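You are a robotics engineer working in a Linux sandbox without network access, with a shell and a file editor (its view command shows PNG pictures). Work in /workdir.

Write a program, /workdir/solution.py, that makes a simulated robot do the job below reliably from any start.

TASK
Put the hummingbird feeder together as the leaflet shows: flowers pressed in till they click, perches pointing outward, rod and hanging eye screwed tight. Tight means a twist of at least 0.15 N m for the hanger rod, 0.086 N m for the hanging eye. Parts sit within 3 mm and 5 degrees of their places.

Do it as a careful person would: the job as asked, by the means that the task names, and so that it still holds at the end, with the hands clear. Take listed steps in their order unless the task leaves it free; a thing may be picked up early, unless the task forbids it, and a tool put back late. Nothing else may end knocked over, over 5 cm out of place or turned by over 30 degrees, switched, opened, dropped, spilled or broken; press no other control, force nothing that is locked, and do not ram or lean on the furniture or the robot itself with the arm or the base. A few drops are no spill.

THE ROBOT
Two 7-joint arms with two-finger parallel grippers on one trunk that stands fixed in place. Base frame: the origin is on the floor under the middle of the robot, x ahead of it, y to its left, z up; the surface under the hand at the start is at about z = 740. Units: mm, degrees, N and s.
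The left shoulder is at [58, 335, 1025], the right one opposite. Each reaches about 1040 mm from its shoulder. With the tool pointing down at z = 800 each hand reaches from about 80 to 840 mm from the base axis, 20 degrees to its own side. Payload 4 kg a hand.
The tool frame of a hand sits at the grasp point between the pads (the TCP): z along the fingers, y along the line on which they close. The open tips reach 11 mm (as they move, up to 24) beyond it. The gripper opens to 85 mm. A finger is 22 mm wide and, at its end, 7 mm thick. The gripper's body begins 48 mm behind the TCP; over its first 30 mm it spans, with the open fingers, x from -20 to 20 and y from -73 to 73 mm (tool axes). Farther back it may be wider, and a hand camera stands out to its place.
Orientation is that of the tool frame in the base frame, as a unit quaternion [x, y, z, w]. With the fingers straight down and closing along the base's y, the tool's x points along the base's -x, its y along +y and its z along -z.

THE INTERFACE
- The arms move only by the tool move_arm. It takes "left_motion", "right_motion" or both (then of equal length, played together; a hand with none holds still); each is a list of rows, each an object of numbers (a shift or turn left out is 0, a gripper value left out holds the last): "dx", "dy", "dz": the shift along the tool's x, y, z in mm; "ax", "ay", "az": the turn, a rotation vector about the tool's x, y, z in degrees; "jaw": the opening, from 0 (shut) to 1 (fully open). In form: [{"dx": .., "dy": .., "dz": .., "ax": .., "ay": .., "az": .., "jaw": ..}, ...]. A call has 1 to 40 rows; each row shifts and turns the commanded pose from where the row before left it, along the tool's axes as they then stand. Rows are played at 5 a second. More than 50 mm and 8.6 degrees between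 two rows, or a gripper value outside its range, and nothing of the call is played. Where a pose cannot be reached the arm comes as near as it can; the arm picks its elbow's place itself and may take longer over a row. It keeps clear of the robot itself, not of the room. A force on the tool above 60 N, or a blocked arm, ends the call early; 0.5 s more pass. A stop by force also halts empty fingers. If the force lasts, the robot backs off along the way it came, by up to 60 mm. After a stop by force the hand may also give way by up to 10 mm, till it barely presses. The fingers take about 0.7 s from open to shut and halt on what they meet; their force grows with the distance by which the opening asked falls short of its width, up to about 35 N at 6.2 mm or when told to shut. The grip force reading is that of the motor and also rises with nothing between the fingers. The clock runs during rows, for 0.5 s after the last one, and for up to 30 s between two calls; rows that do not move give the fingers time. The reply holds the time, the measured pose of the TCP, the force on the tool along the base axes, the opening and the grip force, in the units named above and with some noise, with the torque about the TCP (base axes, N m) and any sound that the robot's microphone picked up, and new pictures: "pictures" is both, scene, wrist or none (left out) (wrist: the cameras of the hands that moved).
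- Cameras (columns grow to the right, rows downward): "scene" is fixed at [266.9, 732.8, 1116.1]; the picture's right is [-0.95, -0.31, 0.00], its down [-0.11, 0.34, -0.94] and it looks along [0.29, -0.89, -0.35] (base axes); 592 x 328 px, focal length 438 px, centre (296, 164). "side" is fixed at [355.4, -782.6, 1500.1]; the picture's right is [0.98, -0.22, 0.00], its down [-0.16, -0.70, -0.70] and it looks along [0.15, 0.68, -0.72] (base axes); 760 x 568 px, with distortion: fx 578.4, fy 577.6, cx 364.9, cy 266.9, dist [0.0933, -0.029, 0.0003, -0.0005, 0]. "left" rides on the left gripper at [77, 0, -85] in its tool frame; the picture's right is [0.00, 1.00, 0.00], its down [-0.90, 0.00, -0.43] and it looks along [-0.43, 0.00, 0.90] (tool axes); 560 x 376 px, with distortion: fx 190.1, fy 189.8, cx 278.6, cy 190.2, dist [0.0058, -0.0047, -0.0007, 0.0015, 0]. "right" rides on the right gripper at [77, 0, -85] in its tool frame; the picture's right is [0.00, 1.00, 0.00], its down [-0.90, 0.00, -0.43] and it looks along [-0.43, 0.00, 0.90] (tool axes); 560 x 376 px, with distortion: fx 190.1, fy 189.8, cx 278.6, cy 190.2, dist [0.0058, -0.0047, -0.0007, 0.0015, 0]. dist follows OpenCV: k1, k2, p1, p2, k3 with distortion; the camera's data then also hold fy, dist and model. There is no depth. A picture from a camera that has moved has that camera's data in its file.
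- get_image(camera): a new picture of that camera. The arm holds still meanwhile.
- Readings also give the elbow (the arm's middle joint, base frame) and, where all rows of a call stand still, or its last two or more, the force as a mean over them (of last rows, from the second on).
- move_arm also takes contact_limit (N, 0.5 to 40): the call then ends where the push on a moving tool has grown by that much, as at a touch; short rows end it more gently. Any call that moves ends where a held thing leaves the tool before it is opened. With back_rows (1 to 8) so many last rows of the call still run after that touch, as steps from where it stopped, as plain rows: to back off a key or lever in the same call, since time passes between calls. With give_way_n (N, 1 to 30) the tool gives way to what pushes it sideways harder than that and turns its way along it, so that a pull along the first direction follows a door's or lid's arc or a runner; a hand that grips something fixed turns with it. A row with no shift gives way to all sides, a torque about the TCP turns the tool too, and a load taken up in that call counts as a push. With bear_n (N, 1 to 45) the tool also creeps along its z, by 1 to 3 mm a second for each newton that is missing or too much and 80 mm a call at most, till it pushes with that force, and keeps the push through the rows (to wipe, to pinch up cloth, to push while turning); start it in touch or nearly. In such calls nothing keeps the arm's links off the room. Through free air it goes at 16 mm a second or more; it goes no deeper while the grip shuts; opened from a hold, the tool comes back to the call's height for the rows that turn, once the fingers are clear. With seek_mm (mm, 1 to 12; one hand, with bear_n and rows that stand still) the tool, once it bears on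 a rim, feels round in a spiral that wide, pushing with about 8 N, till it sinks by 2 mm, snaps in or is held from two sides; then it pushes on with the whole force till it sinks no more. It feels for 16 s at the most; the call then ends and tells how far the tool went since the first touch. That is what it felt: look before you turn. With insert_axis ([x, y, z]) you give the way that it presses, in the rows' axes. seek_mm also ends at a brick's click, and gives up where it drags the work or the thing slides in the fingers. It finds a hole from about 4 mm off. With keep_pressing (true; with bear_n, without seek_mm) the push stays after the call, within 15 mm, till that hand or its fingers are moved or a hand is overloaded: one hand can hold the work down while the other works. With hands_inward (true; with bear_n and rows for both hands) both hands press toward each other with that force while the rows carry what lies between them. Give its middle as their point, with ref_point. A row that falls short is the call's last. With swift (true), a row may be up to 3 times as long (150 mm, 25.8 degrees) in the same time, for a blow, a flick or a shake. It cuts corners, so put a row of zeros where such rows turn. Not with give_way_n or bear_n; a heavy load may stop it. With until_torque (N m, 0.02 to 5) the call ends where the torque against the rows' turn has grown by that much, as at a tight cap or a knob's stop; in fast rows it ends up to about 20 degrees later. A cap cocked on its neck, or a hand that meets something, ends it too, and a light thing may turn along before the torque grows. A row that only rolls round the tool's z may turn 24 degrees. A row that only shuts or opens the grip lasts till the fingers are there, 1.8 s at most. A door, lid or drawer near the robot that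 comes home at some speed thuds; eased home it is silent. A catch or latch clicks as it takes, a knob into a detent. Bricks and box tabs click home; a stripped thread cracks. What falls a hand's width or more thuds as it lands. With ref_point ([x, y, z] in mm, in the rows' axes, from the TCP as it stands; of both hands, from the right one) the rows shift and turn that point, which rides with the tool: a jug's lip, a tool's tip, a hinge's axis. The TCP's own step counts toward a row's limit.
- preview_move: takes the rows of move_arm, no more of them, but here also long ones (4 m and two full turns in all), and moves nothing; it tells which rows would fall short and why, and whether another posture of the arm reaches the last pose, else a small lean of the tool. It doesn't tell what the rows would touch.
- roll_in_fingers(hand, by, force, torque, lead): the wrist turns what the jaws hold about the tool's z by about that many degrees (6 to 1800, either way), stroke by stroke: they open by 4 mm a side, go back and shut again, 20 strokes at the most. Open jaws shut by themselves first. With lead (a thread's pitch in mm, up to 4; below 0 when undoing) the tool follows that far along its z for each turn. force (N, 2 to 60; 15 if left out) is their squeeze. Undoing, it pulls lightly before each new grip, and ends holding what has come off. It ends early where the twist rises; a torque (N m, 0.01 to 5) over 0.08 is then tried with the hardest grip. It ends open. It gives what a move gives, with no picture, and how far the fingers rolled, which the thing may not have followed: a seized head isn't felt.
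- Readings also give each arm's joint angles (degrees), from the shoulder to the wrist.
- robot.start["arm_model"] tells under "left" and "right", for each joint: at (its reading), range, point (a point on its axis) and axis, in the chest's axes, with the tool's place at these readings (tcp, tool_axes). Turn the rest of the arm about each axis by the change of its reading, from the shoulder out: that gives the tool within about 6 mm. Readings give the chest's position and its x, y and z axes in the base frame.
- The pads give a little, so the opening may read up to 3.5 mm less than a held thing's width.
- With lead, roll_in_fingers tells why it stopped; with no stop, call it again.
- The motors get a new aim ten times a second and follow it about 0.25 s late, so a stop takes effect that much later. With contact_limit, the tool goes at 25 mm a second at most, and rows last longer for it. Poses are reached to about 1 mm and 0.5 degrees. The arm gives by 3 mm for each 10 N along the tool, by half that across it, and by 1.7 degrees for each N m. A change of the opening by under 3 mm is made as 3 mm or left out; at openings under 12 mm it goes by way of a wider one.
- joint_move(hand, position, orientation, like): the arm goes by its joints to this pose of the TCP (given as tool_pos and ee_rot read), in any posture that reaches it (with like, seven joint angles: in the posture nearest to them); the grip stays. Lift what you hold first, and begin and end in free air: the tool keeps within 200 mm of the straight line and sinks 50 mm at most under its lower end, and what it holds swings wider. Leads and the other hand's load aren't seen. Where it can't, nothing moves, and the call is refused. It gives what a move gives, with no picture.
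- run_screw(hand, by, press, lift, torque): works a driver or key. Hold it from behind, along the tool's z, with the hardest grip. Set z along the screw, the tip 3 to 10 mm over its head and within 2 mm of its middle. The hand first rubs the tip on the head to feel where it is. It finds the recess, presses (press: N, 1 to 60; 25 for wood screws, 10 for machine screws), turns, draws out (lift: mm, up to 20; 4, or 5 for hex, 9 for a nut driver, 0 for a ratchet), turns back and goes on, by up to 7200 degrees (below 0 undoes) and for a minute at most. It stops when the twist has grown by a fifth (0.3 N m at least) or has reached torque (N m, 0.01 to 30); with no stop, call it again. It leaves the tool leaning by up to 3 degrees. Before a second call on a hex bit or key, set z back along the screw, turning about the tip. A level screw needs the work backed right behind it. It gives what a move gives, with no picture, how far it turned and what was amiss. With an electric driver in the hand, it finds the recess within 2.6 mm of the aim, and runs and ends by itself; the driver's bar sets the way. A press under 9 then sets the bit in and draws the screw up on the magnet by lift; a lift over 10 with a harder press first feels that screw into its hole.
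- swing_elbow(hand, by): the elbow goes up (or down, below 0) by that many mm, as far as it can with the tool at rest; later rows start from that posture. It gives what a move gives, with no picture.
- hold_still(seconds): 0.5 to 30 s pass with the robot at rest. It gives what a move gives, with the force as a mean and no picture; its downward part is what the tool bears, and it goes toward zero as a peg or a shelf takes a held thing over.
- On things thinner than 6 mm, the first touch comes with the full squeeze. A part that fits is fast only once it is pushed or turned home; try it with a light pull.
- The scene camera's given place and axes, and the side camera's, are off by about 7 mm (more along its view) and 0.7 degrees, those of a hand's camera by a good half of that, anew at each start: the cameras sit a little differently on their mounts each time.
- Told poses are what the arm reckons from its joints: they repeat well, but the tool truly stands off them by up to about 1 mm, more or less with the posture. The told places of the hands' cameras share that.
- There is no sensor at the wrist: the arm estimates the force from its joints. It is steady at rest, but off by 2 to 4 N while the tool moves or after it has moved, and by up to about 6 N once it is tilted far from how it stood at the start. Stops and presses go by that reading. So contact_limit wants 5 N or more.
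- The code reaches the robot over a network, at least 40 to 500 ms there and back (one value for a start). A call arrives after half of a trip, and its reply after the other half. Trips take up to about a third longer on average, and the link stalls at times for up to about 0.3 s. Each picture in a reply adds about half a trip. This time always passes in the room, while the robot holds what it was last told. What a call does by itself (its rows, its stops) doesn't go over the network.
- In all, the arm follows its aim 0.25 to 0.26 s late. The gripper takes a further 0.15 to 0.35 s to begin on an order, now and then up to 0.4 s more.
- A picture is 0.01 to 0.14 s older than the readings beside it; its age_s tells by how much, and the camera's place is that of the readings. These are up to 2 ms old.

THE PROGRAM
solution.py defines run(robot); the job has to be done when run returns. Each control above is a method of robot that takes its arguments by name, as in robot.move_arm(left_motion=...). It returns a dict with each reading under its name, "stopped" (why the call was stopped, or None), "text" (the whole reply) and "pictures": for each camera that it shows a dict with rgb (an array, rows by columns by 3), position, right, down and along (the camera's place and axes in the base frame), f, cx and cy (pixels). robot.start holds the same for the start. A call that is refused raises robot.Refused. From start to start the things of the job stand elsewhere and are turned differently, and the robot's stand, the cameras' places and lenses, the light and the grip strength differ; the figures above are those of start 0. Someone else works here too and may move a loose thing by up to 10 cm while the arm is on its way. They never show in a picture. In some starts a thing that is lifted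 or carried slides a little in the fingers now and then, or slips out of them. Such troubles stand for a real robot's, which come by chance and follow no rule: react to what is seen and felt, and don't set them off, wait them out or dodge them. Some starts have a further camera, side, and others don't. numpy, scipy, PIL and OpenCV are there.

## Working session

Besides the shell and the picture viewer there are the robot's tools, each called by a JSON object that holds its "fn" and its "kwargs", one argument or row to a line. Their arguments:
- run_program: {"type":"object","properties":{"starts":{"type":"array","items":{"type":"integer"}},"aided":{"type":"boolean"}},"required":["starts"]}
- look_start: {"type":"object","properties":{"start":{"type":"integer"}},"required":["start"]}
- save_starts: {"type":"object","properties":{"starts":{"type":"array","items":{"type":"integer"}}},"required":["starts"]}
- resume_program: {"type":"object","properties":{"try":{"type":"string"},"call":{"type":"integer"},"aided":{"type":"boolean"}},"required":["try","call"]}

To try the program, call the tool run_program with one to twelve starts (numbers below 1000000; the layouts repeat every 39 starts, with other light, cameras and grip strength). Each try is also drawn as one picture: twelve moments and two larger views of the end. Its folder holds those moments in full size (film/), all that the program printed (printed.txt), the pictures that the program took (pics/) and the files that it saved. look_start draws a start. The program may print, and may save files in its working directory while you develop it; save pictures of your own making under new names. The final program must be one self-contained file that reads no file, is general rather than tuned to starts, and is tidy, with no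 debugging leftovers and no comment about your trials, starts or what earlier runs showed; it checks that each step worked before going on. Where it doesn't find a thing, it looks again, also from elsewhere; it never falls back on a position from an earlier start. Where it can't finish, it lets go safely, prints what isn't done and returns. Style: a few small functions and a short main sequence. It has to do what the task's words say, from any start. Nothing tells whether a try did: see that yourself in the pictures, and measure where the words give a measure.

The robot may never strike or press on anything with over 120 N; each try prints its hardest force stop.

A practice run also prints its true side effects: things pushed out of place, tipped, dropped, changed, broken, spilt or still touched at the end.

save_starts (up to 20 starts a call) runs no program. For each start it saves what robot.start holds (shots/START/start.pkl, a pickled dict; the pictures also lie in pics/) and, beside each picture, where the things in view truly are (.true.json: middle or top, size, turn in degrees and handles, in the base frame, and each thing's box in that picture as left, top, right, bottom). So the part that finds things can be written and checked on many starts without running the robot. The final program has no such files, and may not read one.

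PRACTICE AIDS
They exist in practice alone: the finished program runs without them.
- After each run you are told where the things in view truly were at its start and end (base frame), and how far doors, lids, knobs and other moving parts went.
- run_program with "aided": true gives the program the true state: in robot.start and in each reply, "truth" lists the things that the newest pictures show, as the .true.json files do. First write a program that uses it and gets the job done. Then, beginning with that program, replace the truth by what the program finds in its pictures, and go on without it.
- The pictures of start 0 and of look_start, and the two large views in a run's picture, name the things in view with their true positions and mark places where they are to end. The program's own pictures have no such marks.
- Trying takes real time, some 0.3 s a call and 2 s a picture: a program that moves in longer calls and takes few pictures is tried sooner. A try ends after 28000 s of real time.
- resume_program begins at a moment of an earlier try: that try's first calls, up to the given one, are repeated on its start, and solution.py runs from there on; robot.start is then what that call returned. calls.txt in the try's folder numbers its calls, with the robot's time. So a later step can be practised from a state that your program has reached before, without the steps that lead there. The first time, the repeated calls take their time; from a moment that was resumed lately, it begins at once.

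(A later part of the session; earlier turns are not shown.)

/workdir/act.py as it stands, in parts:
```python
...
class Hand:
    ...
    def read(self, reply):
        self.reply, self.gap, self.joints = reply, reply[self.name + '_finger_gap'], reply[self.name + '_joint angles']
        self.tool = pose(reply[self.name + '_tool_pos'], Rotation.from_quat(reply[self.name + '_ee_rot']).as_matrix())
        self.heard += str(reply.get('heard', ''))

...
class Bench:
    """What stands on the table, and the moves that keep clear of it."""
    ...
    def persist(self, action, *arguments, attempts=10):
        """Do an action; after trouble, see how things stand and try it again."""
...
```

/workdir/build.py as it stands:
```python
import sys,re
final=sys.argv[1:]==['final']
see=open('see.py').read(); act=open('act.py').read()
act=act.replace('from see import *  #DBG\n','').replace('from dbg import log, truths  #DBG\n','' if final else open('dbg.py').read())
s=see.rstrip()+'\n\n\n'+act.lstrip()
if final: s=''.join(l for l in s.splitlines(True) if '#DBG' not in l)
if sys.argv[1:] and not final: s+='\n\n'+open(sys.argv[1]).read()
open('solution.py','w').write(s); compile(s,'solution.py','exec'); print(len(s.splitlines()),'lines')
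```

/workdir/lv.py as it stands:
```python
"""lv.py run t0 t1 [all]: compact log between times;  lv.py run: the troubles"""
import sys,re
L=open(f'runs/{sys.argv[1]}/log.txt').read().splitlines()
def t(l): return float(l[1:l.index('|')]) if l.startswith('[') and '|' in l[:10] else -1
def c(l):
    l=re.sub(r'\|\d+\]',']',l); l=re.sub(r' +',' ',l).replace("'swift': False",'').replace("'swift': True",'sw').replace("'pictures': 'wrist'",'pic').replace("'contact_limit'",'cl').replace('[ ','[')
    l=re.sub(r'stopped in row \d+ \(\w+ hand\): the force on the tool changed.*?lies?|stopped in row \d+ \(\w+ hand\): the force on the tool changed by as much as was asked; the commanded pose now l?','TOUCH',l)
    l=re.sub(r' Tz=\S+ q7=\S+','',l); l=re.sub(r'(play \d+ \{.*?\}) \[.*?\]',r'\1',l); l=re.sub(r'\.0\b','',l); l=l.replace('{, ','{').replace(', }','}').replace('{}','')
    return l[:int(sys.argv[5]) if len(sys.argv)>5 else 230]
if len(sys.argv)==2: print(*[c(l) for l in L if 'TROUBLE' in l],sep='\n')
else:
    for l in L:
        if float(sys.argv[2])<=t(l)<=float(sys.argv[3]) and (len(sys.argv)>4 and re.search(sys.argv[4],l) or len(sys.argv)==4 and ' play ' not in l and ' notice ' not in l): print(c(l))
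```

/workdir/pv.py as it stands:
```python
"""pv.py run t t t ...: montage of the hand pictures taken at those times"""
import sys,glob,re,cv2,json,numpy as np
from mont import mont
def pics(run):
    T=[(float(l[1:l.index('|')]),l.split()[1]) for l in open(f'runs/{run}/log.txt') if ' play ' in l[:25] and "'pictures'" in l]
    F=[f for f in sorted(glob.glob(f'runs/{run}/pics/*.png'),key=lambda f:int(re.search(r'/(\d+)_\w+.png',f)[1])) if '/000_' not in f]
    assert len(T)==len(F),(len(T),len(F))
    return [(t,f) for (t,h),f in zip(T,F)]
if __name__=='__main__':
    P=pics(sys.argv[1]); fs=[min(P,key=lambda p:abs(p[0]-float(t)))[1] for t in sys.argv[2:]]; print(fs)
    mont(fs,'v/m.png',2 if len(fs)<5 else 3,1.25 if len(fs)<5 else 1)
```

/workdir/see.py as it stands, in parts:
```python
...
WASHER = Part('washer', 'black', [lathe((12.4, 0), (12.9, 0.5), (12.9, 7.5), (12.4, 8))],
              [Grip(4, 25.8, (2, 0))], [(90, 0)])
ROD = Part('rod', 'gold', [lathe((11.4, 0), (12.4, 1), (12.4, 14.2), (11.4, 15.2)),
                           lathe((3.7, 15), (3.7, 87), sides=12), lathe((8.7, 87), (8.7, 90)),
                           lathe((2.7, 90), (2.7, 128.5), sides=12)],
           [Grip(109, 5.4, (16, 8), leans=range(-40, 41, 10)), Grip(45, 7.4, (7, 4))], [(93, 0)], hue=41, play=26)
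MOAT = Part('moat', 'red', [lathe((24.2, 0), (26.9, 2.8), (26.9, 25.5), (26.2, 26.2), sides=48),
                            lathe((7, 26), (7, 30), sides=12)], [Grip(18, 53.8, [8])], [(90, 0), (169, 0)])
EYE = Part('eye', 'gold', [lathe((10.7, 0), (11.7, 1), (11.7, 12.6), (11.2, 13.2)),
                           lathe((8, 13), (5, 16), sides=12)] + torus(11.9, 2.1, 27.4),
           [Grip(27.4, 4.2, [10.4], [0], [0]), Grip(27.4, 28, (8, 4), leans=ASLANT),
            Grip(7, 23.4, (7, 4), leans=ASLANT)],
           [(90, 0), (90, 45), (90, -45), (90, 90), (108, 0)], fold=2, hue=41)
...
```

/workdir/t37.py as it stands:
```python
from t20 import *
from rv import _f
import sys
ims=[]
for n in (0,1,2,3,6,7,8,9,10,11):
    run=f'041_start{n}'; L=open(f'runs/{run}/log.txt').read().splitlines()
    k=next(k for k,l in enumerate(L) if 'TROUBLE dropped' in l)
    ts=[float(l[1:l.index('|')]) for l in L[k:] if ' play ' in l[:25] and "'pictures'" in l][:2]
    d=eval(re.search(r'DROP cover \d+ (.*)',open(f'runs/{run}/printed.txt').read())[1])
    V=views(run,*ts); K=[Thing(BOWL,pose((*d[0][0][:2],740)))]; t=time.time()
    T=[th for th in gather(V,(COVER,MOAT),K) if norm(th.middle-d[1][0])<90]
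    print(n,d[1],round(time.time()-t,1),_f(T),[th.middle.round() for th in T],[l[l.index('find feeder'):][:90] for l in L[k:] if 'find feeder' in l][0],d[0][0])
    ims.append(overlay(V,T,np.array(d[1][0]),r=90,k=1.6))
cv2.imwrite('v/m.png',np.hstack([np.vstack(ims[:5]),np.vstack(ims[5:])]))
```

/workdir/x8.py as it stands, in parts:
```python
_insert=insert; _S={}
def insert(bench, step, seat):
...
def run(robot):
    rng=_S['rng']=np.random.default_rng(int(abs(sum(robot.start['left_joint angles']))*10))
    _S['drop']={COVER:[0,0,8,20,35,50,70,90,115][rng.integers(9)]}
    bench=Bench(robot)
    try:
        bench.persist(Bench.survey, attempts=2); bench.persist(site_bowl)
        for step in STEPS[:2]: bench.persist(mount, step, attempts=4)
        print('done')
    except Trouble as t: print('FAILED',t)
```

```bash
cd /workdir && sed -i "s|if '/000_' not in f\]|if '/000_' not in f and '_scene' not in f]|" pv.py && python build.py final && time python t37.py
```

```text
1519 lines
0 ([649.0, 56.0, 790.0], 30) 0.4 [cover[642.4  52.1 777.2] y-163 t30 s0.69] [array([645.,  59., 790.])] find feeder bowl[581.3 -16.2 740. ] y2 t0 s0.06 bowl[530.  50. 740.] y-10 t0 s1.00 [603.0, 10.0, 778.0]
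1 ([339.0, -162.0, 791.0], 31) 0.6 [cover[ 346.  -162.7  778.2] y-59 t31 s0.90] [array([ 339., -162.,  791.])] find feeder bowl[ 398.  -140.9  740. ] y-168 t0 s0.18 bowl[ 400. -140.  740.] y-170 t0 s1. [400.0, -140.0, 778.0]
2 ([473.0, 62.0, 774.0], 15) 0.6 [cover[470.2  64.4 759.8] y1 t15 s0.91] [array([474.,  63., 774.])] find feeder bowl[361.3 110.5 740. ] y-19 t0 s0.64 bowl[360. 110. 740.] y-20 t0 s1.00 [360.0, 110.0, 778.0]
3 ([418.0, 99.0, 774.0], 15) 0.5 [cover[421.9  97.3 761.8] y70 t15 s0.92] [array([418.,  99., 776.])] find feeder bowl[530.5  50.3 740. ] y-0 t0 s0.65 bowl[530.  50. 740.] y30 t0 s1.00 [530.0, 50.0, 778.0]
6 ([605.0, -16.0, 790.0], 30) 0.5 [] [] find feeder bowl[551.5  18.9 740. ] y-21 t0 s0.25 bowl[550.  20. 740.] y-20 t0 s1.00 [551.0, 20.0, 778.0]
7 ([599.0, 71.0, 790.0], 30) 0.4 [cover[595.8  65.  777.2] y-156 t30 s0.79] [array([598.,  72., 790.])] find feeder bowl[560.6  20.  740. ] y-5 t0 s0.29 bowl[560.  20. 740.] y0 t0 s1.00 [560.0, 19.0, 778.0]
8 ([586.0, 27.0, 779.0], 13) 0.5 [cover[584.5  25.5 764.6] y130 t13 s0.91] [array([586.,  28., 779.])] find feeder bowl[530.8 -48.5 740. ] y-5 t0 s0.47 bowl[530. -50. 740.] y20 t0 s1.00 [530.0, -50.0, 778.0]
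9 ([385.0, 18.0, 790.0], 30) 0.4 [cover[388.1  23.2 777.2] y13 t30 s0.70] [array([385.,  17., 790.])] find feeder bowl[401.2  79.2 740. ] y-1 t0 s0.29 bowl[400.  80. 740.] y150 t0 s1.00 [400.0, 80.0, 778.0]
10 ([457.0, -60.0, 793.0], 27) 0.4 [cover[454.6 -52.2 783.7] y24 t30 s0.64] [array([458., -59., 796.])] find feeder bowl[430.6   0.9 740. ] y-159 t0 s0.27 bowl[430.   0. 740.] y-160 t0 s1.00 [430.0, -1.0, 778.0]
11 ([334.0, -116.0, 791.0], 31) 0.5 [cover[ 336.2 -122.1  777.9] y-103 t31 s0.84] [array([ 333., -116.,  790.])] find feeder bowl[ 339.2 -180.5  740. ] y-48 t0 s0.26 bowl[ 340. -180.  740.] y-50 t0 s1.00 [341.0, -180.0, 778.0]
real	0m8.289s
user	0m7.008s
sys	0m0.567s
```

View /workdir/v/m.png

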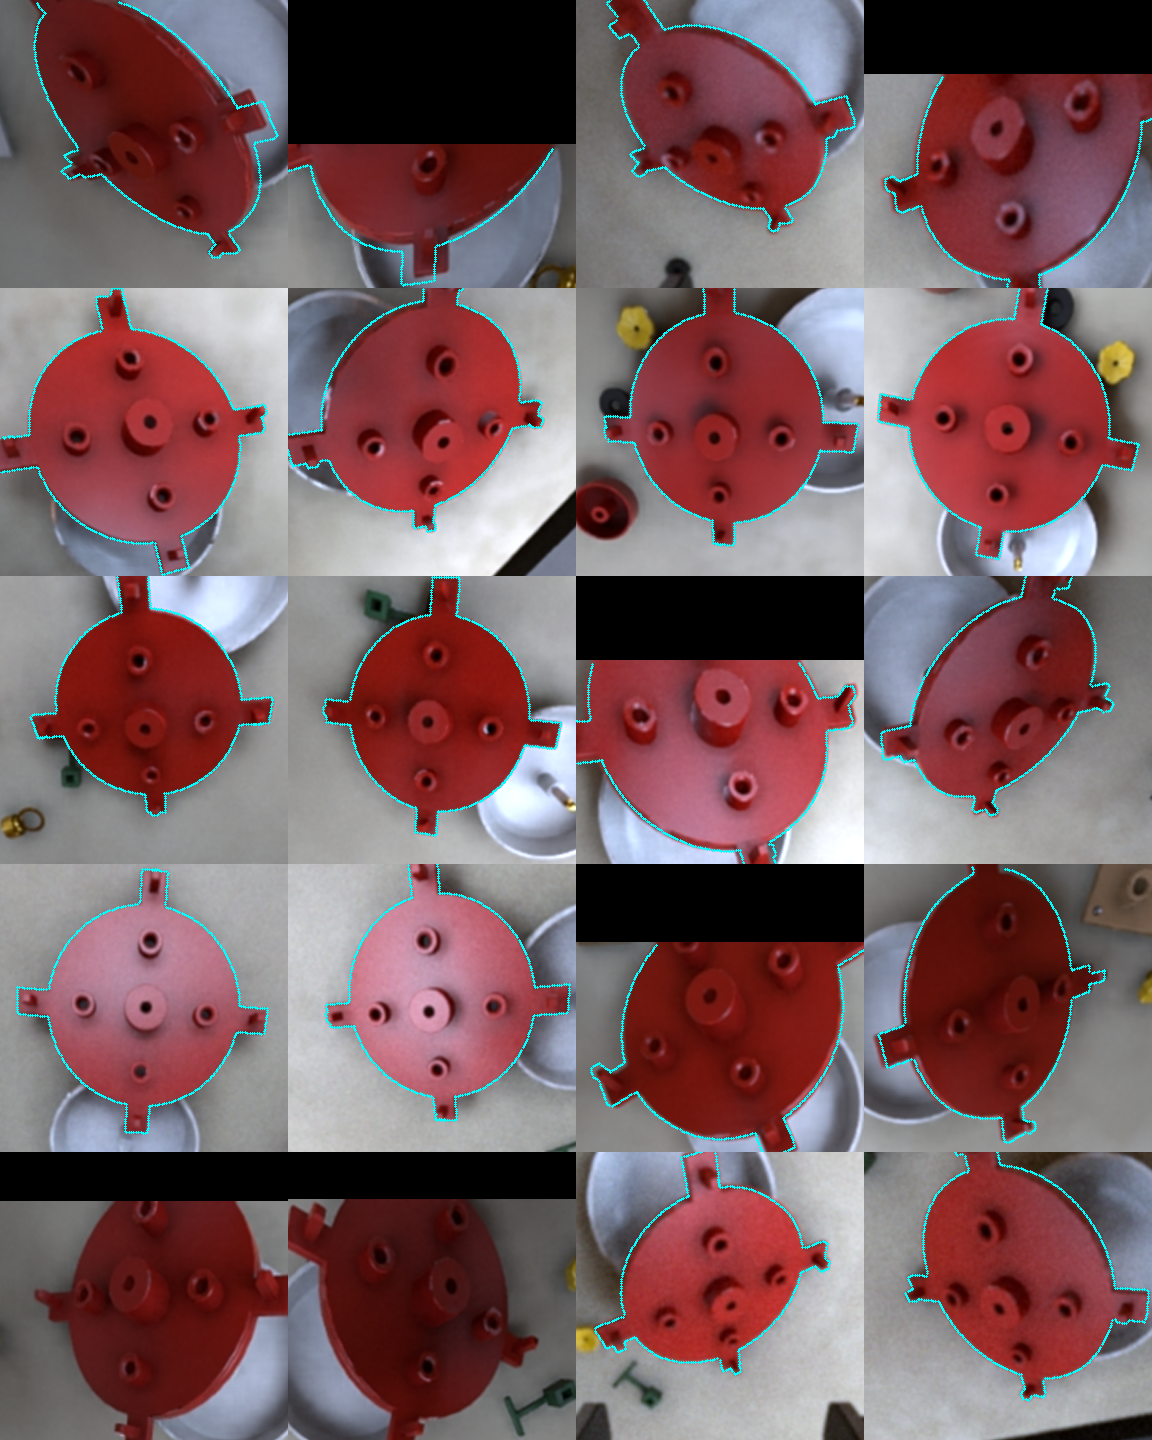

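```bash
cd /workdir && python - <<'E'
s=open('x8.py').read()
s=s.replace("    bench=Bench(robot)\n","    _S['drop'].update({WASHER:[0,0,4][rng.integers(3)],MOAT:[0,0,4][rng.integers(3)],EYE:0,ROD:0})\n    if rng.integers(2): _S['drop'].pop(ROD)\n    _run(robot)\n")
s=s[:s.index("    try:\n        bench.persist(Bench.survey")]
s=s.replace("_insert=insert; _S={}","_insert=insert; _S={}; _run=run")
open('x9.py','w').write(s); print(s)
E
python build.py x9.py
```

```text
_insert=insert; _S={}; _run=run
def insert(bench, step, seat):
    hand=bench.hand
    if step.part in _S['drop']:
        off=_S['drop'].pop(step.part); a=_S['rng'].uniform(0,6.28)
        tool=shifted(bench.feeder @ seat @ inverse(hand.load.frame), UP*(step.entry+18))
        if step.part is not COVER: bench.refit(bench.look(tool))
        tool=shifted(bench.feeder @ seat @ inverse(hand.load.frame), (off*np.cos(a),off*np.sin(a),step.entry+18))
        bench.travel(tool); hand.jaws(hand.gap+12); hand.load=None; hand.goal=pose(); hand.play([{}]*4)
        print('DROP',step.part.name,off,[(t['centre'],t['tilt']) for t in bench.hand.robot.get_image(camera='scene').get('truth',[]) if step.part.name in t['name'] or 'bowl' in t['name']])
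        raise Trouble('dropped')
    return _insert(bench, step, seat)
def run(robot):
    rng=_S['rng']=np.random.default_rng(int(abs(sum(robot.start['left_joint angles']))*10))
    _S['drop']={COVER:[0,0,8,20,35,50,70,90,115][rng.integers(9)]}
    _S['drop'].update({WASHER:[0,0,4][rng.integers(3)],MOAT:[0,0,4][rng.integers(3)],EYE:0,ROD:0})
    if rng.integers(2): _S['drop'].pop(ROD)
    _run(robot)

1592 lines
```

{"fn": "run_program", "kwargs": {
  "starts": [1,6,7,9,10,11],
  "aided": true
}}

```text
start 1: the program ran to its end; ended at 1020 s after 437 calls; force stops 0; side effects: none; picture: runs/042_start1/film.png
truly, at the start (base frame, mm): nectar bowl middle [389.0, -171.0, 778.0], turned -128.0 degrees; feeder cover middle [515.0, 379.0, 754.0], turned 138.0 degrees; green perch middle [553.0, 105.0, 748.0], turned 169.0 degrees; green perch middle [552.0, -87.0, 748.0], turned -61.0 degrees; green perch middle [386.0, -326.0, 748.0], turned 107.0 degrees; green perch middle [705.0, -245.0, 748.0], turned 133.0 degrees; sealing washer middle [462.0, 149.0, 744.0], turned 165.0 degrees; ant moat middle [634.0, -54.0, 755.0], turned -109.0 degrees; feeder flower middle [583.0, -365.0, 750.0], turned -133.0 degrees; feeder flower middle [453.0, -551.0, 750.0], turned 35.0 degrees; feeder flower middle [643.0, -431.0, 750.0], turned -70.0 degrees; feeder flower middle [748.0, -503.0, 750.0], turned -121.0 degrees; hanger rod middle [606.0, 203.0, 804.0], turned -72.0 degrees; hanging eye middle [746.0, -79.0, 752.0], turned 123.0 degrees
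truly, at the end (base frame, mm): nectar bowl middle [408.0, -154.0, 778.0], turned 145.0 degrees; feeder cover middle [408.0, -154.0, 783.0], turned 59.0 degrees; green perch middle [508.0, -129.0, 788.0], turned 15.0 degrees; green perch middle [383.0, -54.0, 788.0], turned 106.0 degrees; green perch middle [433.0, -254.0, 788.0], turned -75.0 degrees; green perch middle [308.0, -179.0, 788.0], turned -164.0 degrees; sealing washer middle [408.0, -154.0, 802.0], turned 32.0 degrees; ant moat middle [408.0, -153.0, 911.0], turned -140.0 degrees; feeder flower middle [363.0, -165.0, 792.0], turned 152.0 degrees; feeder flower middle [419.0, -200.0, 792.0], turned 30.0 degrees; feeder flower middle [454.0, -143.0, 792.0], turned -130.0 degrees; feeder flower middle [397.0, -108.0, 792.0], turned -167.0 degrees; hanger rod middle [408.0, -154.0, 870.0], turned -44.0 degrees; hanging eye middle [409.0, -154.0, 947.0], turned -167.0 degrees
DROP cover 50 [([400.0, -140.0, 778.0], 0), ([405.0, -204.0, 790.0], 29)]
Trying again: dropped.
Trying again: the fingers met something beside the feeder.
Trying again: the fingers missed the washer.
DROP washer 0 [([403.0, -139.0, 778.0], 0), ([403.0, -139.0, 802.0], 0)]
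DROP moat 0 [([406.0, -150.0, 778.0], 0), ([407.0, -150.0, 911.0], 0)]
DROP eye 0 [([406.0, -150.0, 778.0], 0), ([406.0, -150.0, 950.0], 0)]
The feeder is put together.

start 6: the program ran to its end; ended at 1474 s after 441 calls; force stops 0; side effects: none; picture: runs/042_start6/film.png
truly, at the start (base frame, mm): nectar bowl middle [587.0, 29.0, 778.0], turned -96.0 degrees; feeder cover middle [376.0, 114.0, 754.0], turned 144.0 degrees; green perch middle [650.0, 193.0, 748.0], turned 103.0 degrees; green perch middle [573.0, -150.0, 748.0], turned 142.0 degrees; green perch middle [395.0, -88.0, 748.0], turned -114.0 degrees; green perch middle [538.0, -469.0, 748.0], turned -160.0 degrees; sealing washer middle [380.0, 288.0, 744.0], turned -162.0 degrees; ant moat middle [464.0, 334.0, 755.0], turned -46.0 degrees; feeder flower middle [747.0, 23.0, 750.0], turned -130.0 degrees; feeder flower middle [476.0, -264.0, 758.0], turned -168.0 degrees; feeder flower middle [663.0, -121.0, 750.0], turned 78.0 degrees; feeder flower middle [384.0, -390.0, 750.0], turned 37.0 degrees; hanger rod middle [669.0, 309.0, 804.0], turned -112.0 degrees; hanging eye middle [746.0, -261.0, 752.0], turned 54.0 degrees; feeder leaflet middle [907.0, -27.0, 873.0], turned -85.0 degrees
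truly, at the end (base frame, mm): nectar bowl middle [401.0, 172.0, 778.0], turned -57.0 degrees; feeder cover middle [401.0, 171.0, 783.0], turned 155.0 degrees; green perch middle [366.0, 268.0, 788.0], turned 110.0 degrees; green perch middle [304.0, 137.0, 788.0], turned -161.0 degrees; green perch middle [436.0, 74.0, 788.0], turned -70.0 degrees; green perch middle [497.0, 206.0, 788.0], turned 20.0 degrees; sealing washer middle [375.0, 185.0, 784.0], turned -44.0 degrees; ant moat middle [464.0, 334.0, 755.0], turned -46.0 degrees; feeder flower middle [417.0, 127.0, 792.0], turned -75.0 degrees; feeder flower middle [385.0, 216.0, 792.0], turned -142.0 degrees; feeder flower middle [357.0, 155.0, 792.0], turned 145.0 degrees; feeder flower middle [445.0, 187.0, 792.0], turned 113.0 degrees; hanger rod middle [669.0, 309.0, 804.0], turned -112.0 degrees; hanging eye middle [746.0, -261.0, 752.0], turned 54.0 degrees
DROP cover 20 [([550.0, 20.0, 778.0], 0), ([488.0, 38.0, 791.0], 31)]
Trying again: dropped.
Trying again: the feeder is not where it stood.
DROP washer 4 [([550.0, 21.0, 778.0], 0), ([540.0, 48.0, 788.0], 159)]
Trying again: dropped.
Trying again: found no way to take the washer.
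Trying again: found no way to take the washer.
Trying again: found no way to take the washer.
Trying again: found no way to take the washer.
Trying again: found no way to take the washer.
Trying again: found no way to take the washer.
Trying again: found no way to take the washer.
Trying again: found no way to take the washer.
Not done: found no way to take the washer. Parts left: washer, rod, moat, eye

start 7: the program ran to its end; ended at 1323 s after 425 calls; force stops 0; side effects: none; picture: runs/042_start7/film.png
truly, at the start (base frame, mm): nectar bowl middle [703.0, 53.0, 778.0], turned -71.0 degrees; feeder cover middle [501.0, 185.0, 754.0], turned 94.0 degrees; green perch middle [433.0, 20.0, 748.0], turned 175.0 degrees; green perch middle [691.0, -143.0, 748.0], turned 120.0 degrees; green perch middle [621.0, -325.0, 748.0], turned 121.0 degrees; green perch middle [713.0, -225.0, 748.0], turned 48.0 degrees; sealing washer middle [655.0, 223.0, 744.0], turned -115.0 degrees; ant moat middle [532.0, 419.0, 755.0], turned -143.0 degrees; feeder flower middle [588.0, -397.0, 750.0], turned -162.0 degrees; feeder flower middle [707.0, -330.0, 750.0], turned -1.0 degrees; feeder flower middle [352.0, -111.0, 750.0], turned -44.0 degrees; feeder flower middle [483.0, -274.0, 750.0], turned -162.0 degrees; hanger rod middle [642.0, 303.0, 804.0], turned -73.0 degrees; hanging eye middle [622.0, -81.0, 752.0], turned 176.0 degrees
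truly, at the end (base frame, mm): nectar bowl middle [380.0, -101.0, 778.0], turned -169.0 degrees; feeder cover middle [380.0, -102.0, 783.0], turned 15.0 degrees; green perch middle [291.0, -50.0, 788.0], turned 152.0 degrees; green perch middle [431.0, -12.0, 788.0], turned 64.0 degrees; green perch middle [329.0, -191.0, 788.0], turned -121.0 degrees; green perch middle [469.0, -154.0, 788.0], turned -31.0 degrees; sealing washer middle [407.0, -105.0, 792.0], turned 39.0 degrees; ant moat middle [532.0, 419.0, 755.0], turned -143.0 degrees; feeder flower middle [404.0, -61.0, 792.0], turned -135.0 degrees; feeder flower middle [339.0, -78.0, 792.0], turned 59.0 degrees; feeder flower middle [357.0, -142.0, 792.0], turned -68.0 degrees; feeder flower middle [421.0, -125.0, 792.0], turned -122.0 degrees; hanger rod middle [642.0, 303.0, 804.0], turned -73.0 degrees; hanging eye middle [622.0, -81.0, 752.0], turned 176.0 degrees
DROP cover 20 [([340.0, 160.0, 778.0], 0), ([279.0, 177.0, 788.0], 31)]
Trying again: dropped.
Trying again: the fingers missed the flower.
DROP washer 4 [([339.0, 162.0, 778.0], 0), ([367.0, 127.0, 784.0], 0)]
Trying again: dropped.
Trying again: the feeder is not where it stood.
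Trying again: found no way to take the washer.
Trying again: found no way to take the washer.
Trying again: found no way to take the washer.
Trying again: found no way to take the washer.
Trying again: found no way to take the washer.
Trying again: found no way to take the washer.
Trying again: found no way to take the washer.
Not done: found no way to take the washer. Parts left: washer, rod, moat, eye

start 9: the program ran to its end; ended at 1423 s after 419 calls; force stops 0; side effects: none; picture: runs/042_start9/film.png
truly, at the start (base frame, mm): nectar bowl middle [415.0, 68.0, 778.0], turned 29.0 degrees; feeder cover middle [613.0, 243.0, 754.0], turned 88.0 degrees; green perch middle [690.0, 8.0, 748.0], turned 8.0 degrees; green perch middle [619.0, -331.0, 748.0], turned 97.0 degrees; green perch middle [371.0, -166.0, 748.0], turned -136.0 degrees; green perch middle [740.0, -358.0, 748.0], turned 95.0 degrees; sealing washer middle [453.0, 304.0, 744.0], turned 163.0 degrees; ant moat middle [354.0, 288.0, 755.0], turned -84.0 degrees; feeder flower middle [496.0, -443.0, 750.0], turned -66.0 degrees; feeder flower middle [726.0, -72.0, 750.0], turned -175.0 degrees; feeder flower middle [388.0, -361.0, 750.0], turned 26.0 degrees; feeder flower middle [741.0, -145.0, 750.0], turned 17.0 degrees; hanger rod middle [669.0, 380.0, 804.0], turned -63.0 degrees; hanging eye middle [559.0, 37.0, 752.0], turned 47.0 degrees
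truly, at the end (base frame, mm): nectar bowl middle [401.0, 90.0, 778.0], turned -45.0 degrees; feeder cover middle [402.0, 90.0, 783.0], turned -15.0 degrees; green perch middle [453.0, 1.0, 788.0], turned -59.0 degrees; green perch middle [351.0, 179.0, 788.0], turned 119.0 degrees; green perch middle [312.0, 39.0, 788.0], turned -151.0 degrees; green perch middle [491.0, 142.0, 788.0], turned 31.0 degrees; sealing washer middle [434.0, 72.0, 784.0], turned 62.0 degrees; ant moat middle [354.0, 288.0, 755.0], turned -84.0 degrees; feeder flower middle [442.0, 113.0, 792.0], turned -83.0 degrees; feeder flower middle [378.0, 131.0, 792.0], turned -14.0 degrees; feeder flower middle [425.0, 49.0, 792.0], turned 42.0 degrees; feeder flower middle [361.0, 66.0, 792.0], turned -53.0 degrees; hanger rod middle [669.0, 380.0, 804.0], turned -63.0 degrees; hanging eye middle [559.0, 37.0, 752.0], turned 47.0 degrees
Trying again: a part slipped out of the fingers.
DROP washer 4 [([403.0, 83.0, 778.0], 0), ([425.0, 108.0, 784.0], 180)]
Trying again: dropped.
Trying again: found no way to take the washer.
Trying again: found no way to take the washer.
Trying again: found no way to take the washer.
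Trying again: found no way to take the washer.
Trying again: a part slipped out of the fingers.
Trying again: found no way to take the washer.
Trying again: found no way to take the washer.
Trying again: found no way to take the washer.
Not done: found no way to take the washer. Parts left: washer, rod, moat, eye

start 10: the program ran to its end; ended at 405 s after 150 calls; force stops 0; side effects: none; picture: runs/042_start10/film.png
truly, at the start (base frame, mm): nectar bowl middle [511.0, -29.0, 778.0], turned 87.0 degrees; feeder cover middle [566.0, 250.0, 754.0], turned -65.0 degrees; green perch middle [760.0, 96.0, 748.0], turned 146.0 degrees; green perch middle [451.0, -343.0, 748.0], turned 90.0 degrees; green perch middle [651.0, -309.0, 748.0], turned 83.0 degrees; green perch middle [485.0, -428.0, 748.0], turned -137.0 degrees; sealing washer middle [562.0, 78.0, 744.0], turned 118.0 degrees; ant moat middle [754.0, 439.0, 755.0], turned -52.0 degrees; feeder flower middle [481.0, -149.0, 750.0], turned 168.0 degrees; feeder flower middle [622.0, -108.0, 750.0], turned -119.0 degrees; feeder flower middle [723.0, -447.0, 750.0], turned -44.0 degrees; feeder flower middle [722.0, -75.0, 750.0], turned 72.0 degrees; hanger rod middle [826.0, 315.0, 804.0], turned -64.0 degrees; hanging eye middle [677.0, 107.0, 752.0], turned 62.0 degrees
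truly, at the end (base frame, mm): nectar bowl middle [430.0, -1.0, 778.0], turned 86.0 degrees; feeder cover middle [367.0, 11.0, 790.0], turned -100.0 degrees; green perch middle [760.0, 96.0, 748.0], turned 146.0 degrees; green perch middle [451.0, -343.0, 748.0], turned 90.0 degrees; green perch middle [651.0, -309.0, 748.0], turned 83.0 degrees; green perch middle [485.0, -428.0, 748.0], turned -137.0 degrees; sealing washer middle [562.0, 78.0, 744.0], turned 118.0 degrees; ant moat middle [754.0, 439.0, 755.0], turned -52.0 degrees; feeder flower middle [481.0, -149.0, 750.0], turned 168.0 degrees; feeder flower middle [622.0, -108.0, 750.0], turned -119.0 degrees; feeder flower middle [723.0, -447.0, 750.0], turned -44.0 degrees; feeder flower middle [722.0, -75.0, 750.0], turned 72.0 degrees; hanger rod middle [826.0, 315.0, 804.0], turned -64.0 degrees; hanging eye middle [677.0, 107.0, 752.0], turned 62.0 degrees
DROP cover 8 [([430.0, -1.0, 778.0], 0), ([365.0, -5.0, 790.0], 30)]
Trying again: dropped.
Trying again: the feeder is not where it stood.
Trying again: the feeder is not where it stood.
Trying again: the feeder is not where it stood.
Trying again: the feeder is not where it stood.
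Trying again: the feeder is not where it stood.
Trying again: the feeder is not where it stood.
Trying again: the feeder is not where it stood.
Trying again: the feeder is not where it stood.
Not done: the feeder is not where it stood. Parts left: cover, flower, flower, flower, flower, perch, perch, perch, perch, washer, rod, moat, eye

start 11: the program ran to its end; ended at 1551 s after 466 calls; force stops 0; side effects: none; picture: runs/042_start11/film.png
truly, at the start (base frame, mm): nectar bowl middle [591.0, -42.0, 778.0], turned -175.0 degrees; feeder cover middle [641.0, 173.0, 754.0], turned 178.0 degrees; green perch middle [308.0, -323.0, 748.0], turned -179.0 degrees; green perch middle [781.0, -251.0, 748.0], turned -174.0 degrees; green perch middle [762.0, -318.0, 748.0], turned 175.0 degrees; green perch middle [456.0, -42.0, 748.0], turned -63.0 degrees; sealing washer middle [489.0, 373.0, 744.0], turned -36.0 degrees; ant moat middle [404.0, 128.0, 755.0], turned 26.0 degrees; feeder flower middle [691.0, -301.0, 750.0], turned -148.0 degrees; feeder flower middle [701.0, -75.0, 750.0], turned 167.0 degrees; feeder flower middle [474.0, -115.0, 750.0], turned -51.0 degrees; feeder flower middle [606.0, -443.0, 750.0], turned -53.0 degrees; hanger rod middle [702.0, 335.0, 804.0], turned -79.0 degrees; hanging eye middle [559.0, -305.0, 752.0], turned -101.0 degrees
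truly, at the end (base frame, mm): nectar bowl middle [340.0, -161.0, 778.0], turned 158.0 degrees; feeder cover middle [340.0, -161.0, 783.0], turned 124.0 degrees; green perch middle [239.0, -142.0, 788.0], turned 170.0 degrees; green perch middle [320.0, -262.0, 788.0], turned -101.0 degrees; green perch middle [360.0, -60.0, 788.0], turned 79.0 degrees; green perch middle [441.0, -180.0, 788.0], turned -11.0 degrees; sealing washer middle [340.0, -161.0, 802.0], turned -106.0 degrees; ant moat middle [550.0, 200.0, 755.0], turned 34.0 degrees; feeder flower middle [349.0, -115.0, 792.0], turned 173.0 degrees; feeder flower middle [294.0, -152.0, 792.0], turned -160.0 degrees; feeder flower middle [386.0, -170.0, 792.0], turned -52.0 degrees; feeder flower middle [331.0, -207.0, 792.0], turned -15.0 degrees; hanger rod middle [702.0, 335.0, 804.0], turned -79.0 degrees; hanging eye middle [559.0, -305.0, 752.0], turned -101.0 degrees
Trying again: the fingers missed the cover.
DROP cover 20 [([341.0, -180.0, 778.0], 0), ([300.0, -130.0, 790.0], 29)]
Trying again: dropped.
DROP washer 0 [([340.0, -179.0, 778.0], 0), ([339.0, -179.0, 802.0], 0)]
Trying again: dropped.
Trying again: found no way to take the washer.
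Trying again: found no way to take the washer.
Trying again: found no way to take the washer.
Trying again: found no way to take the washer.
Trying again: found no way to take the washer.
Trying again: found no way to take the washer.
Trying again: found no way to take the washer.
Trying again: found no way to take the washer.
Not done: found no way to take the washer. Parts left: washer, rod, moat, eye
```

```bash
cd /workdir && python lv.py 042_start10; python lv.py 042_start10 60 190 | cut -c1-220; echo; python lv.py 042_start11 | head -4; grep -n "landed" runs/042_start*/log.txt | cut -c1-260
```

```text
[112.2] l TROUBLE dropped 
[137.9] l TROUBLE the feeder is not where it stood 
[169.2] l TROUBLE the feeder is not where it stood 
[201.8] l TROUBLE the feeder is not where it stood 
[232.7] l TROUBLE the feeder is not where it stood 
[265.6] l TROUBLE the feeder is not where it stood 
[299.6] l TROUBLE the feeder is not where it stood 
[332.2] l TROUBLE the feeder is not where it stood 
[365.5] l TROUBLE the feeder is not where it stood 
[396.8] l TROUBLE the feeder is not where it stood 
[73.3] r joints [-8.30; 40.80; -65.80; 93.00; 38.70; 72.10; 41.40] [326.00; -377.90; 1347.00]
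[75] r plan cost 0.9 right bowl[510.1 -28.2 740. ] y1 t0 s0.98 w7.4 hc0 lean 0 roll 103 -> [430. 0. 740.] t0 ground MID [510. -28. 778.] TRUTH [([511, -29, 778], 87, 0)]
[75] r joints [-1.80; 48.10; -60.70; 78.30; 41.80; 77.50; 41.40] [368.80; -348.20; 1310.00]
[81.9] r joints [6.20; 59.40; -55.30; 82.90; 51.40; 65.20; 40.70] [418.00; -299.10; 1243.00]
[87.3] r plan cost 5 left cover[565.4 250.9 739.5] y70 t0 s1.00 w32 hc0 lean 0 roll 124 -> [430. 0. 769.] t0 seat MID [565. 251. 754.] TRUTH [([566, 250, 754], -65, 0)]
[87.3] r joints [11.10; 55.10; -55.10; 93.70; 51.50; 59.60; 27.20] [396.90; -271.90; 1270.10]
[90.6] r joints [-77.10; 23.90; -70.50; 105.10; 24.20; 68.50; 44.90] [87.90; -493.20; 1412.00]
[92.5] l joints [-34.50; 35.70; -62.40; 102.30; 35.10; 64.00; 31.90] [253.90; 473.90; 1370.00]
[94] l plan cost 3.9 left cover[565.7 252.3 739.5] y70 t0 s1.02 w32 hc0 lean 0 roll 124 -> [430. 0. 769.] t0 seat MID [566. 252. 754.] TRUTH [([566, 250, 754], -65, 0)]
[94] l joints [-30.30; 42.60; -57.00; 89.90; 37.60; 68.40; 31.00] [297.90; 479.00; 1338.00]
[99.8] l joints [-17.40; 56.00; -46.60; 91.10; 47.60; 54.60; 19.50] [388.00; 440.10; 1264.20]
[108.6] l joints [8.30; 40.10; -66.70; 75.20; 36.20; 87.10; 33.90] [324.80; 300.90; 1350.00]
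[110.5] l joints [-7.90; 36.50; -52.10; 71.70; 28.00; 84.60; 1.20] [303.00; 372.10; 1366.00]
[112.2] l landed cover[414. -12.8 769. ] y22 t0 s0.09 [-20.25 -3.04 0. 0. 0. -7.87] [[0.96; 0.39]; [1.00; 0.46]]
[112.2] l TROUBLE dropped 
[113.2] l joints [10.20; 31.30; -53.00; 80.30; 24.90; 80.50; -21.10] [272.00; 300.00; 1386.90]
[115.1] l joints [-2.60; 39.10; -65.20; 96.20; 37.90; 69.90; 20.70] [320.10; 351.00; 1355.00]
[117.6] l find feeder bowl[429.3 1.1 740. ] y-160 t0 s0.26 bowl[430. 0. 740.] y-160 t0 s1.00
[117.6] l plan cost 7.4 left cover[372.9 -2.9 777.2] y-63 t30 s0.76 w32 hc0 lean 30 roll 230 -> [430. 0. 769.] t0 seat MID [366. -1. 790.] TRUTH [([365, -5, 790], -104, 30)]
[117.6] l joints [56.70; 23.20; 14.20; 98.40; -6.40; 59.10; -48.10] [156.10; 193.00; 1411.10]
[120.7] l joints [69.60; 7.00; 20.90; 116.10; -2.90; 57.40; -70.60] [83.80; 281.90; 1441.90]
[122.7] l joints [67.00; 36.90; 17.30; 70.80; -10.60; 73.70; -73.30] [164.90; 99.10; 1360.20]
[125.3] l plan cost 7.8 left cover[372. -4.4 776.7] y-64 t30 s0.86 w32 hc1.5 lean 10 roll 220 -> [430. 0. 769.] t0 seat MID [365. -3. 789.] TRUTH [([365, -5, 790], -104, 30)]
[125.3] l joints [114.70; 14.50; 35.90; 135.80; 44.90; 27.00; -106.20] [20.00; 228.00; 1431.10]
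[134.6] l joints [51.00; 34.10; -4.30; 110.40; 21.30; 32.20; -58.00] [211.80; 151.00; 1374.10]
[137.9] l refit [1.53 -3.8 0. 0. 0. 0. ] 0.56 [427.26 3.05] -160.00 TRUE cover [289, 100, 859] y0 t1 perch [] 
[137.9] l TROUBLE the feeder is not where it stood 
[137.9] l joints [17.60; 21.10; -10.20; 120.60; -21.70; 47.10; -56.30] [205.10; 290.00; 1417.90]
[143.9] l joints [51.10; 34.10; -3.90; 110.20; 20.30; 32.40; -57.20] [211.80; 150.00; 1373.00]
[146.6] l joints [-3.60; 8.00; -50.30; 122.90; 8.20; 52.30; 2.70] [113.00; 341.10; 1442.00]
[149.4] l find feeder bowl[428.3 1.3 740. ] y-162 t0 s0.22 bowl[430. 0. 740.] y-160 t0 s1.00
[149.4] l plan cost 8 left cover[372.5 -2.6 776.7] y117 t30 s0.97 w32 hc1.5 lean 10 roll 221 -> [430. 0. 769.] t0 seat MID [365. -2. 789.] TRUTH [([366, -3, 790], -103, 30)]
[149.4] l joints [67.30; 10.60; 17.40; 116.60; -3.90; 53.50; -93.70] [95.80; 259.00; 1437.90]
[153.2] l joints [34.00; 7.80; -9.20; 115.10; 1.50; 57.30; -46.90] [109.10; 302.90; 1442.20]
[155.2] l joints [54.50; 32.70; -11.70; 78.20; 6.70; 69.70; -69.50] [195.90; 148.80; 1380.10]
[156.9] l plan cost 7.7 left cover[372.6 -2.5 776.7] y117 t30 s0.94 w32 hc1.5 lean 10 roll 221 -> [430. 0. 769.] t0 seat MID [365. -2. 789.] TRUTH [([366, -3, 790], -103, 30)]
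[156.9] l joints [52.80; 15.80; -12.70; 110.90; 16.10; 51.40; -61.40] [133.00; 243.10; 1430.00]
[166.3] l joints [49.40; 34.30; -6.20; 110.20; 22.80; 32.80; -59.90] [218.00; 154.20; 1372.80]
[169.2] l refit [2.08 14.35 0. 0. 0. 0. ] 0.46 [432.96 -14.2 ] -160.00 TRUE cover [358, 158, 859] y61 t0 perch [] 
[169.2] l TROUBLE the feeder is not where it stood 
[169.2] l joints [10.30; 30.10; -12.70; 104.50; -6.40; 62.30; -33.40] [267.00; 298.10; 1389.90]
[174.6] l joints [49.10; 34.40; -6.70; 110.10; 23.60; 33.20; -60.60] [218.90; 154.10; 1372.90]
[177.2] l joints [2.00; 9.00; -29.20; 119.80; 5.80; 52.50; 4.70] [123.10; 334.10; 1441.10]
[180] l find feeder bowl[429.2 1. 740. ] y-159 t0 s0.34 bowl[430. 0. 740.] y-160 t0 s1.00
[180] l plan cost 8 left cover[372.6 -2.5 776.7] y117 t30 s1.00 w32 hc1.5 lean 10 roll 221 -> [430. 0. 769.] t0 seat MID [365. -2. 789.] TRUTH [([365, -2, 790], -103, 30)]
[180] l joints [70.80; 15.70; 42.00; 113.20; -12.70; 55.70; -83.40] [105.00; 221.00; 1429.30]
[184.8] l joints [68.50; 7.40; 29.50; 116.30; -4.20; 57.30; -39.70] [86.90; 278.90; 1441.90]
[186.8] l joints [76.30; 33.20; 25.70; 78.90; -14.70; 71.40; -52.30] [121.00; 105.10; 1375.00]
[188.5] l plan cost 7.7 left cover[372.3 -0.9 776.7] y118 t30 s0.95 w32 hc1.5 lean 10 roll 221 -> [430. 0. 769.] t0 seat MID [365. -0. 789.] TRUTH [([365, -2, 790], -103, 30)]
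[188.5] l joints [84.40; 15.80; 26.50; 112.00; 2.60; 49.40; -47.30] [76.80; 214.10; 1429.10]

[112] l TROUBLE the fingers missed the cover 
[148] l TROUBLE dropped 
[579.8] l TROUBLE dropped 
[667.9] r TROUBLE found no way to take the washer 
runs/042_start1/log.txt:412:[482.3|755] r landed washer[ 403.9 -139.5  798. ] y-126 t0 s0.56 [-0.45  0.57  0.    0.    0.    3.59] [[0.60; 0.70]; [0.98; 0.34]]
runs/042_start1/log.txt:581:[765.8|1294] l landed moat[ 404.9 -149.8  896. ] y49 t0 s1.00 [ 0.76  0.72  0.    0.    0.   -1.91] [[0.77; 0.96]; [0.00; 0.67]]
runs/042_start1/log.txt:648:[858.5|1441] l landed eye[ 405.7 -149.8  929. ] y-117 t0 s0.62 [-0.75  0.07  0.    0.    0.    1.98] [[0.94; 0.66]; [0.41; 0.57]]
runs/042_start10/log.txt:78:[112.2|219] l landed cover[414.  -12.8 769. ] y22 t0 s0.09 [-20.25  -3.04   0.     0.     0.    -7.87] [[0.96; 0.39]; [1.00; 0.46]]
runs/042_start11/log.txt:97:[148.0|251] l landed cover[ 332.4 -168.1  769. ] y3 t0 s0.10 [-7.55 11.93  0.    0.    0.    2.93] [[0.96; 0.39]; [1.00; 0.45]]
runs/042_start11/log.txt:431:[579.8|799] l landed washer[ 338.7 -180.7  798. ] y-10 t0 s0.38 [ 1.33 -1.42  0.    0.    0.    2.49] [[0.59; 0.42]; [1.00; 0.34]]
runs/042_start6/log.txt:78:[109.0|212] l landed cover[545.7  17.6 769. ] y-1 t0 s0.07 [-4.31 -2.42  0.    0.    0.   -0.67] [[0.96; 0.30]; [1.00; 0.34]]
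runs/042_start6/log.txt:385:[423.1|662] l landed washer[550.2  19.8 798. ] y-30 t0 s0.04 [-0.  0.  0.  0.  0. -0.] [[0.62; 0.00]; [1.00; 0.00]]
runs/042_start7/log.txt:78:[118.8|259] l landed cover[329.3 166.4 769. ] y34 t0 s0.11 [-6.06 10.85  0.    0.    0.    4.14] [[0.96; 0.37]; [1.00; 0.45]]
runs/042_start7/log.txt:382:[471.5|735] l landed washer[340.1 162.4 798. ] y-31 t0 s0.04 [ 0. -0.  0.  0.  0. -0.] [[0.63; 0.00]; [1.00; 0.00]]
runs/042_start9/log.txt:358:[398.5|641] l landed washer[403.9  81.3 798. ] y-25 t0 s0.04 [ 0. -0.  0.  0.  0.  0.] [[0.64; 0.00]; [1.00; 0.00]]
```

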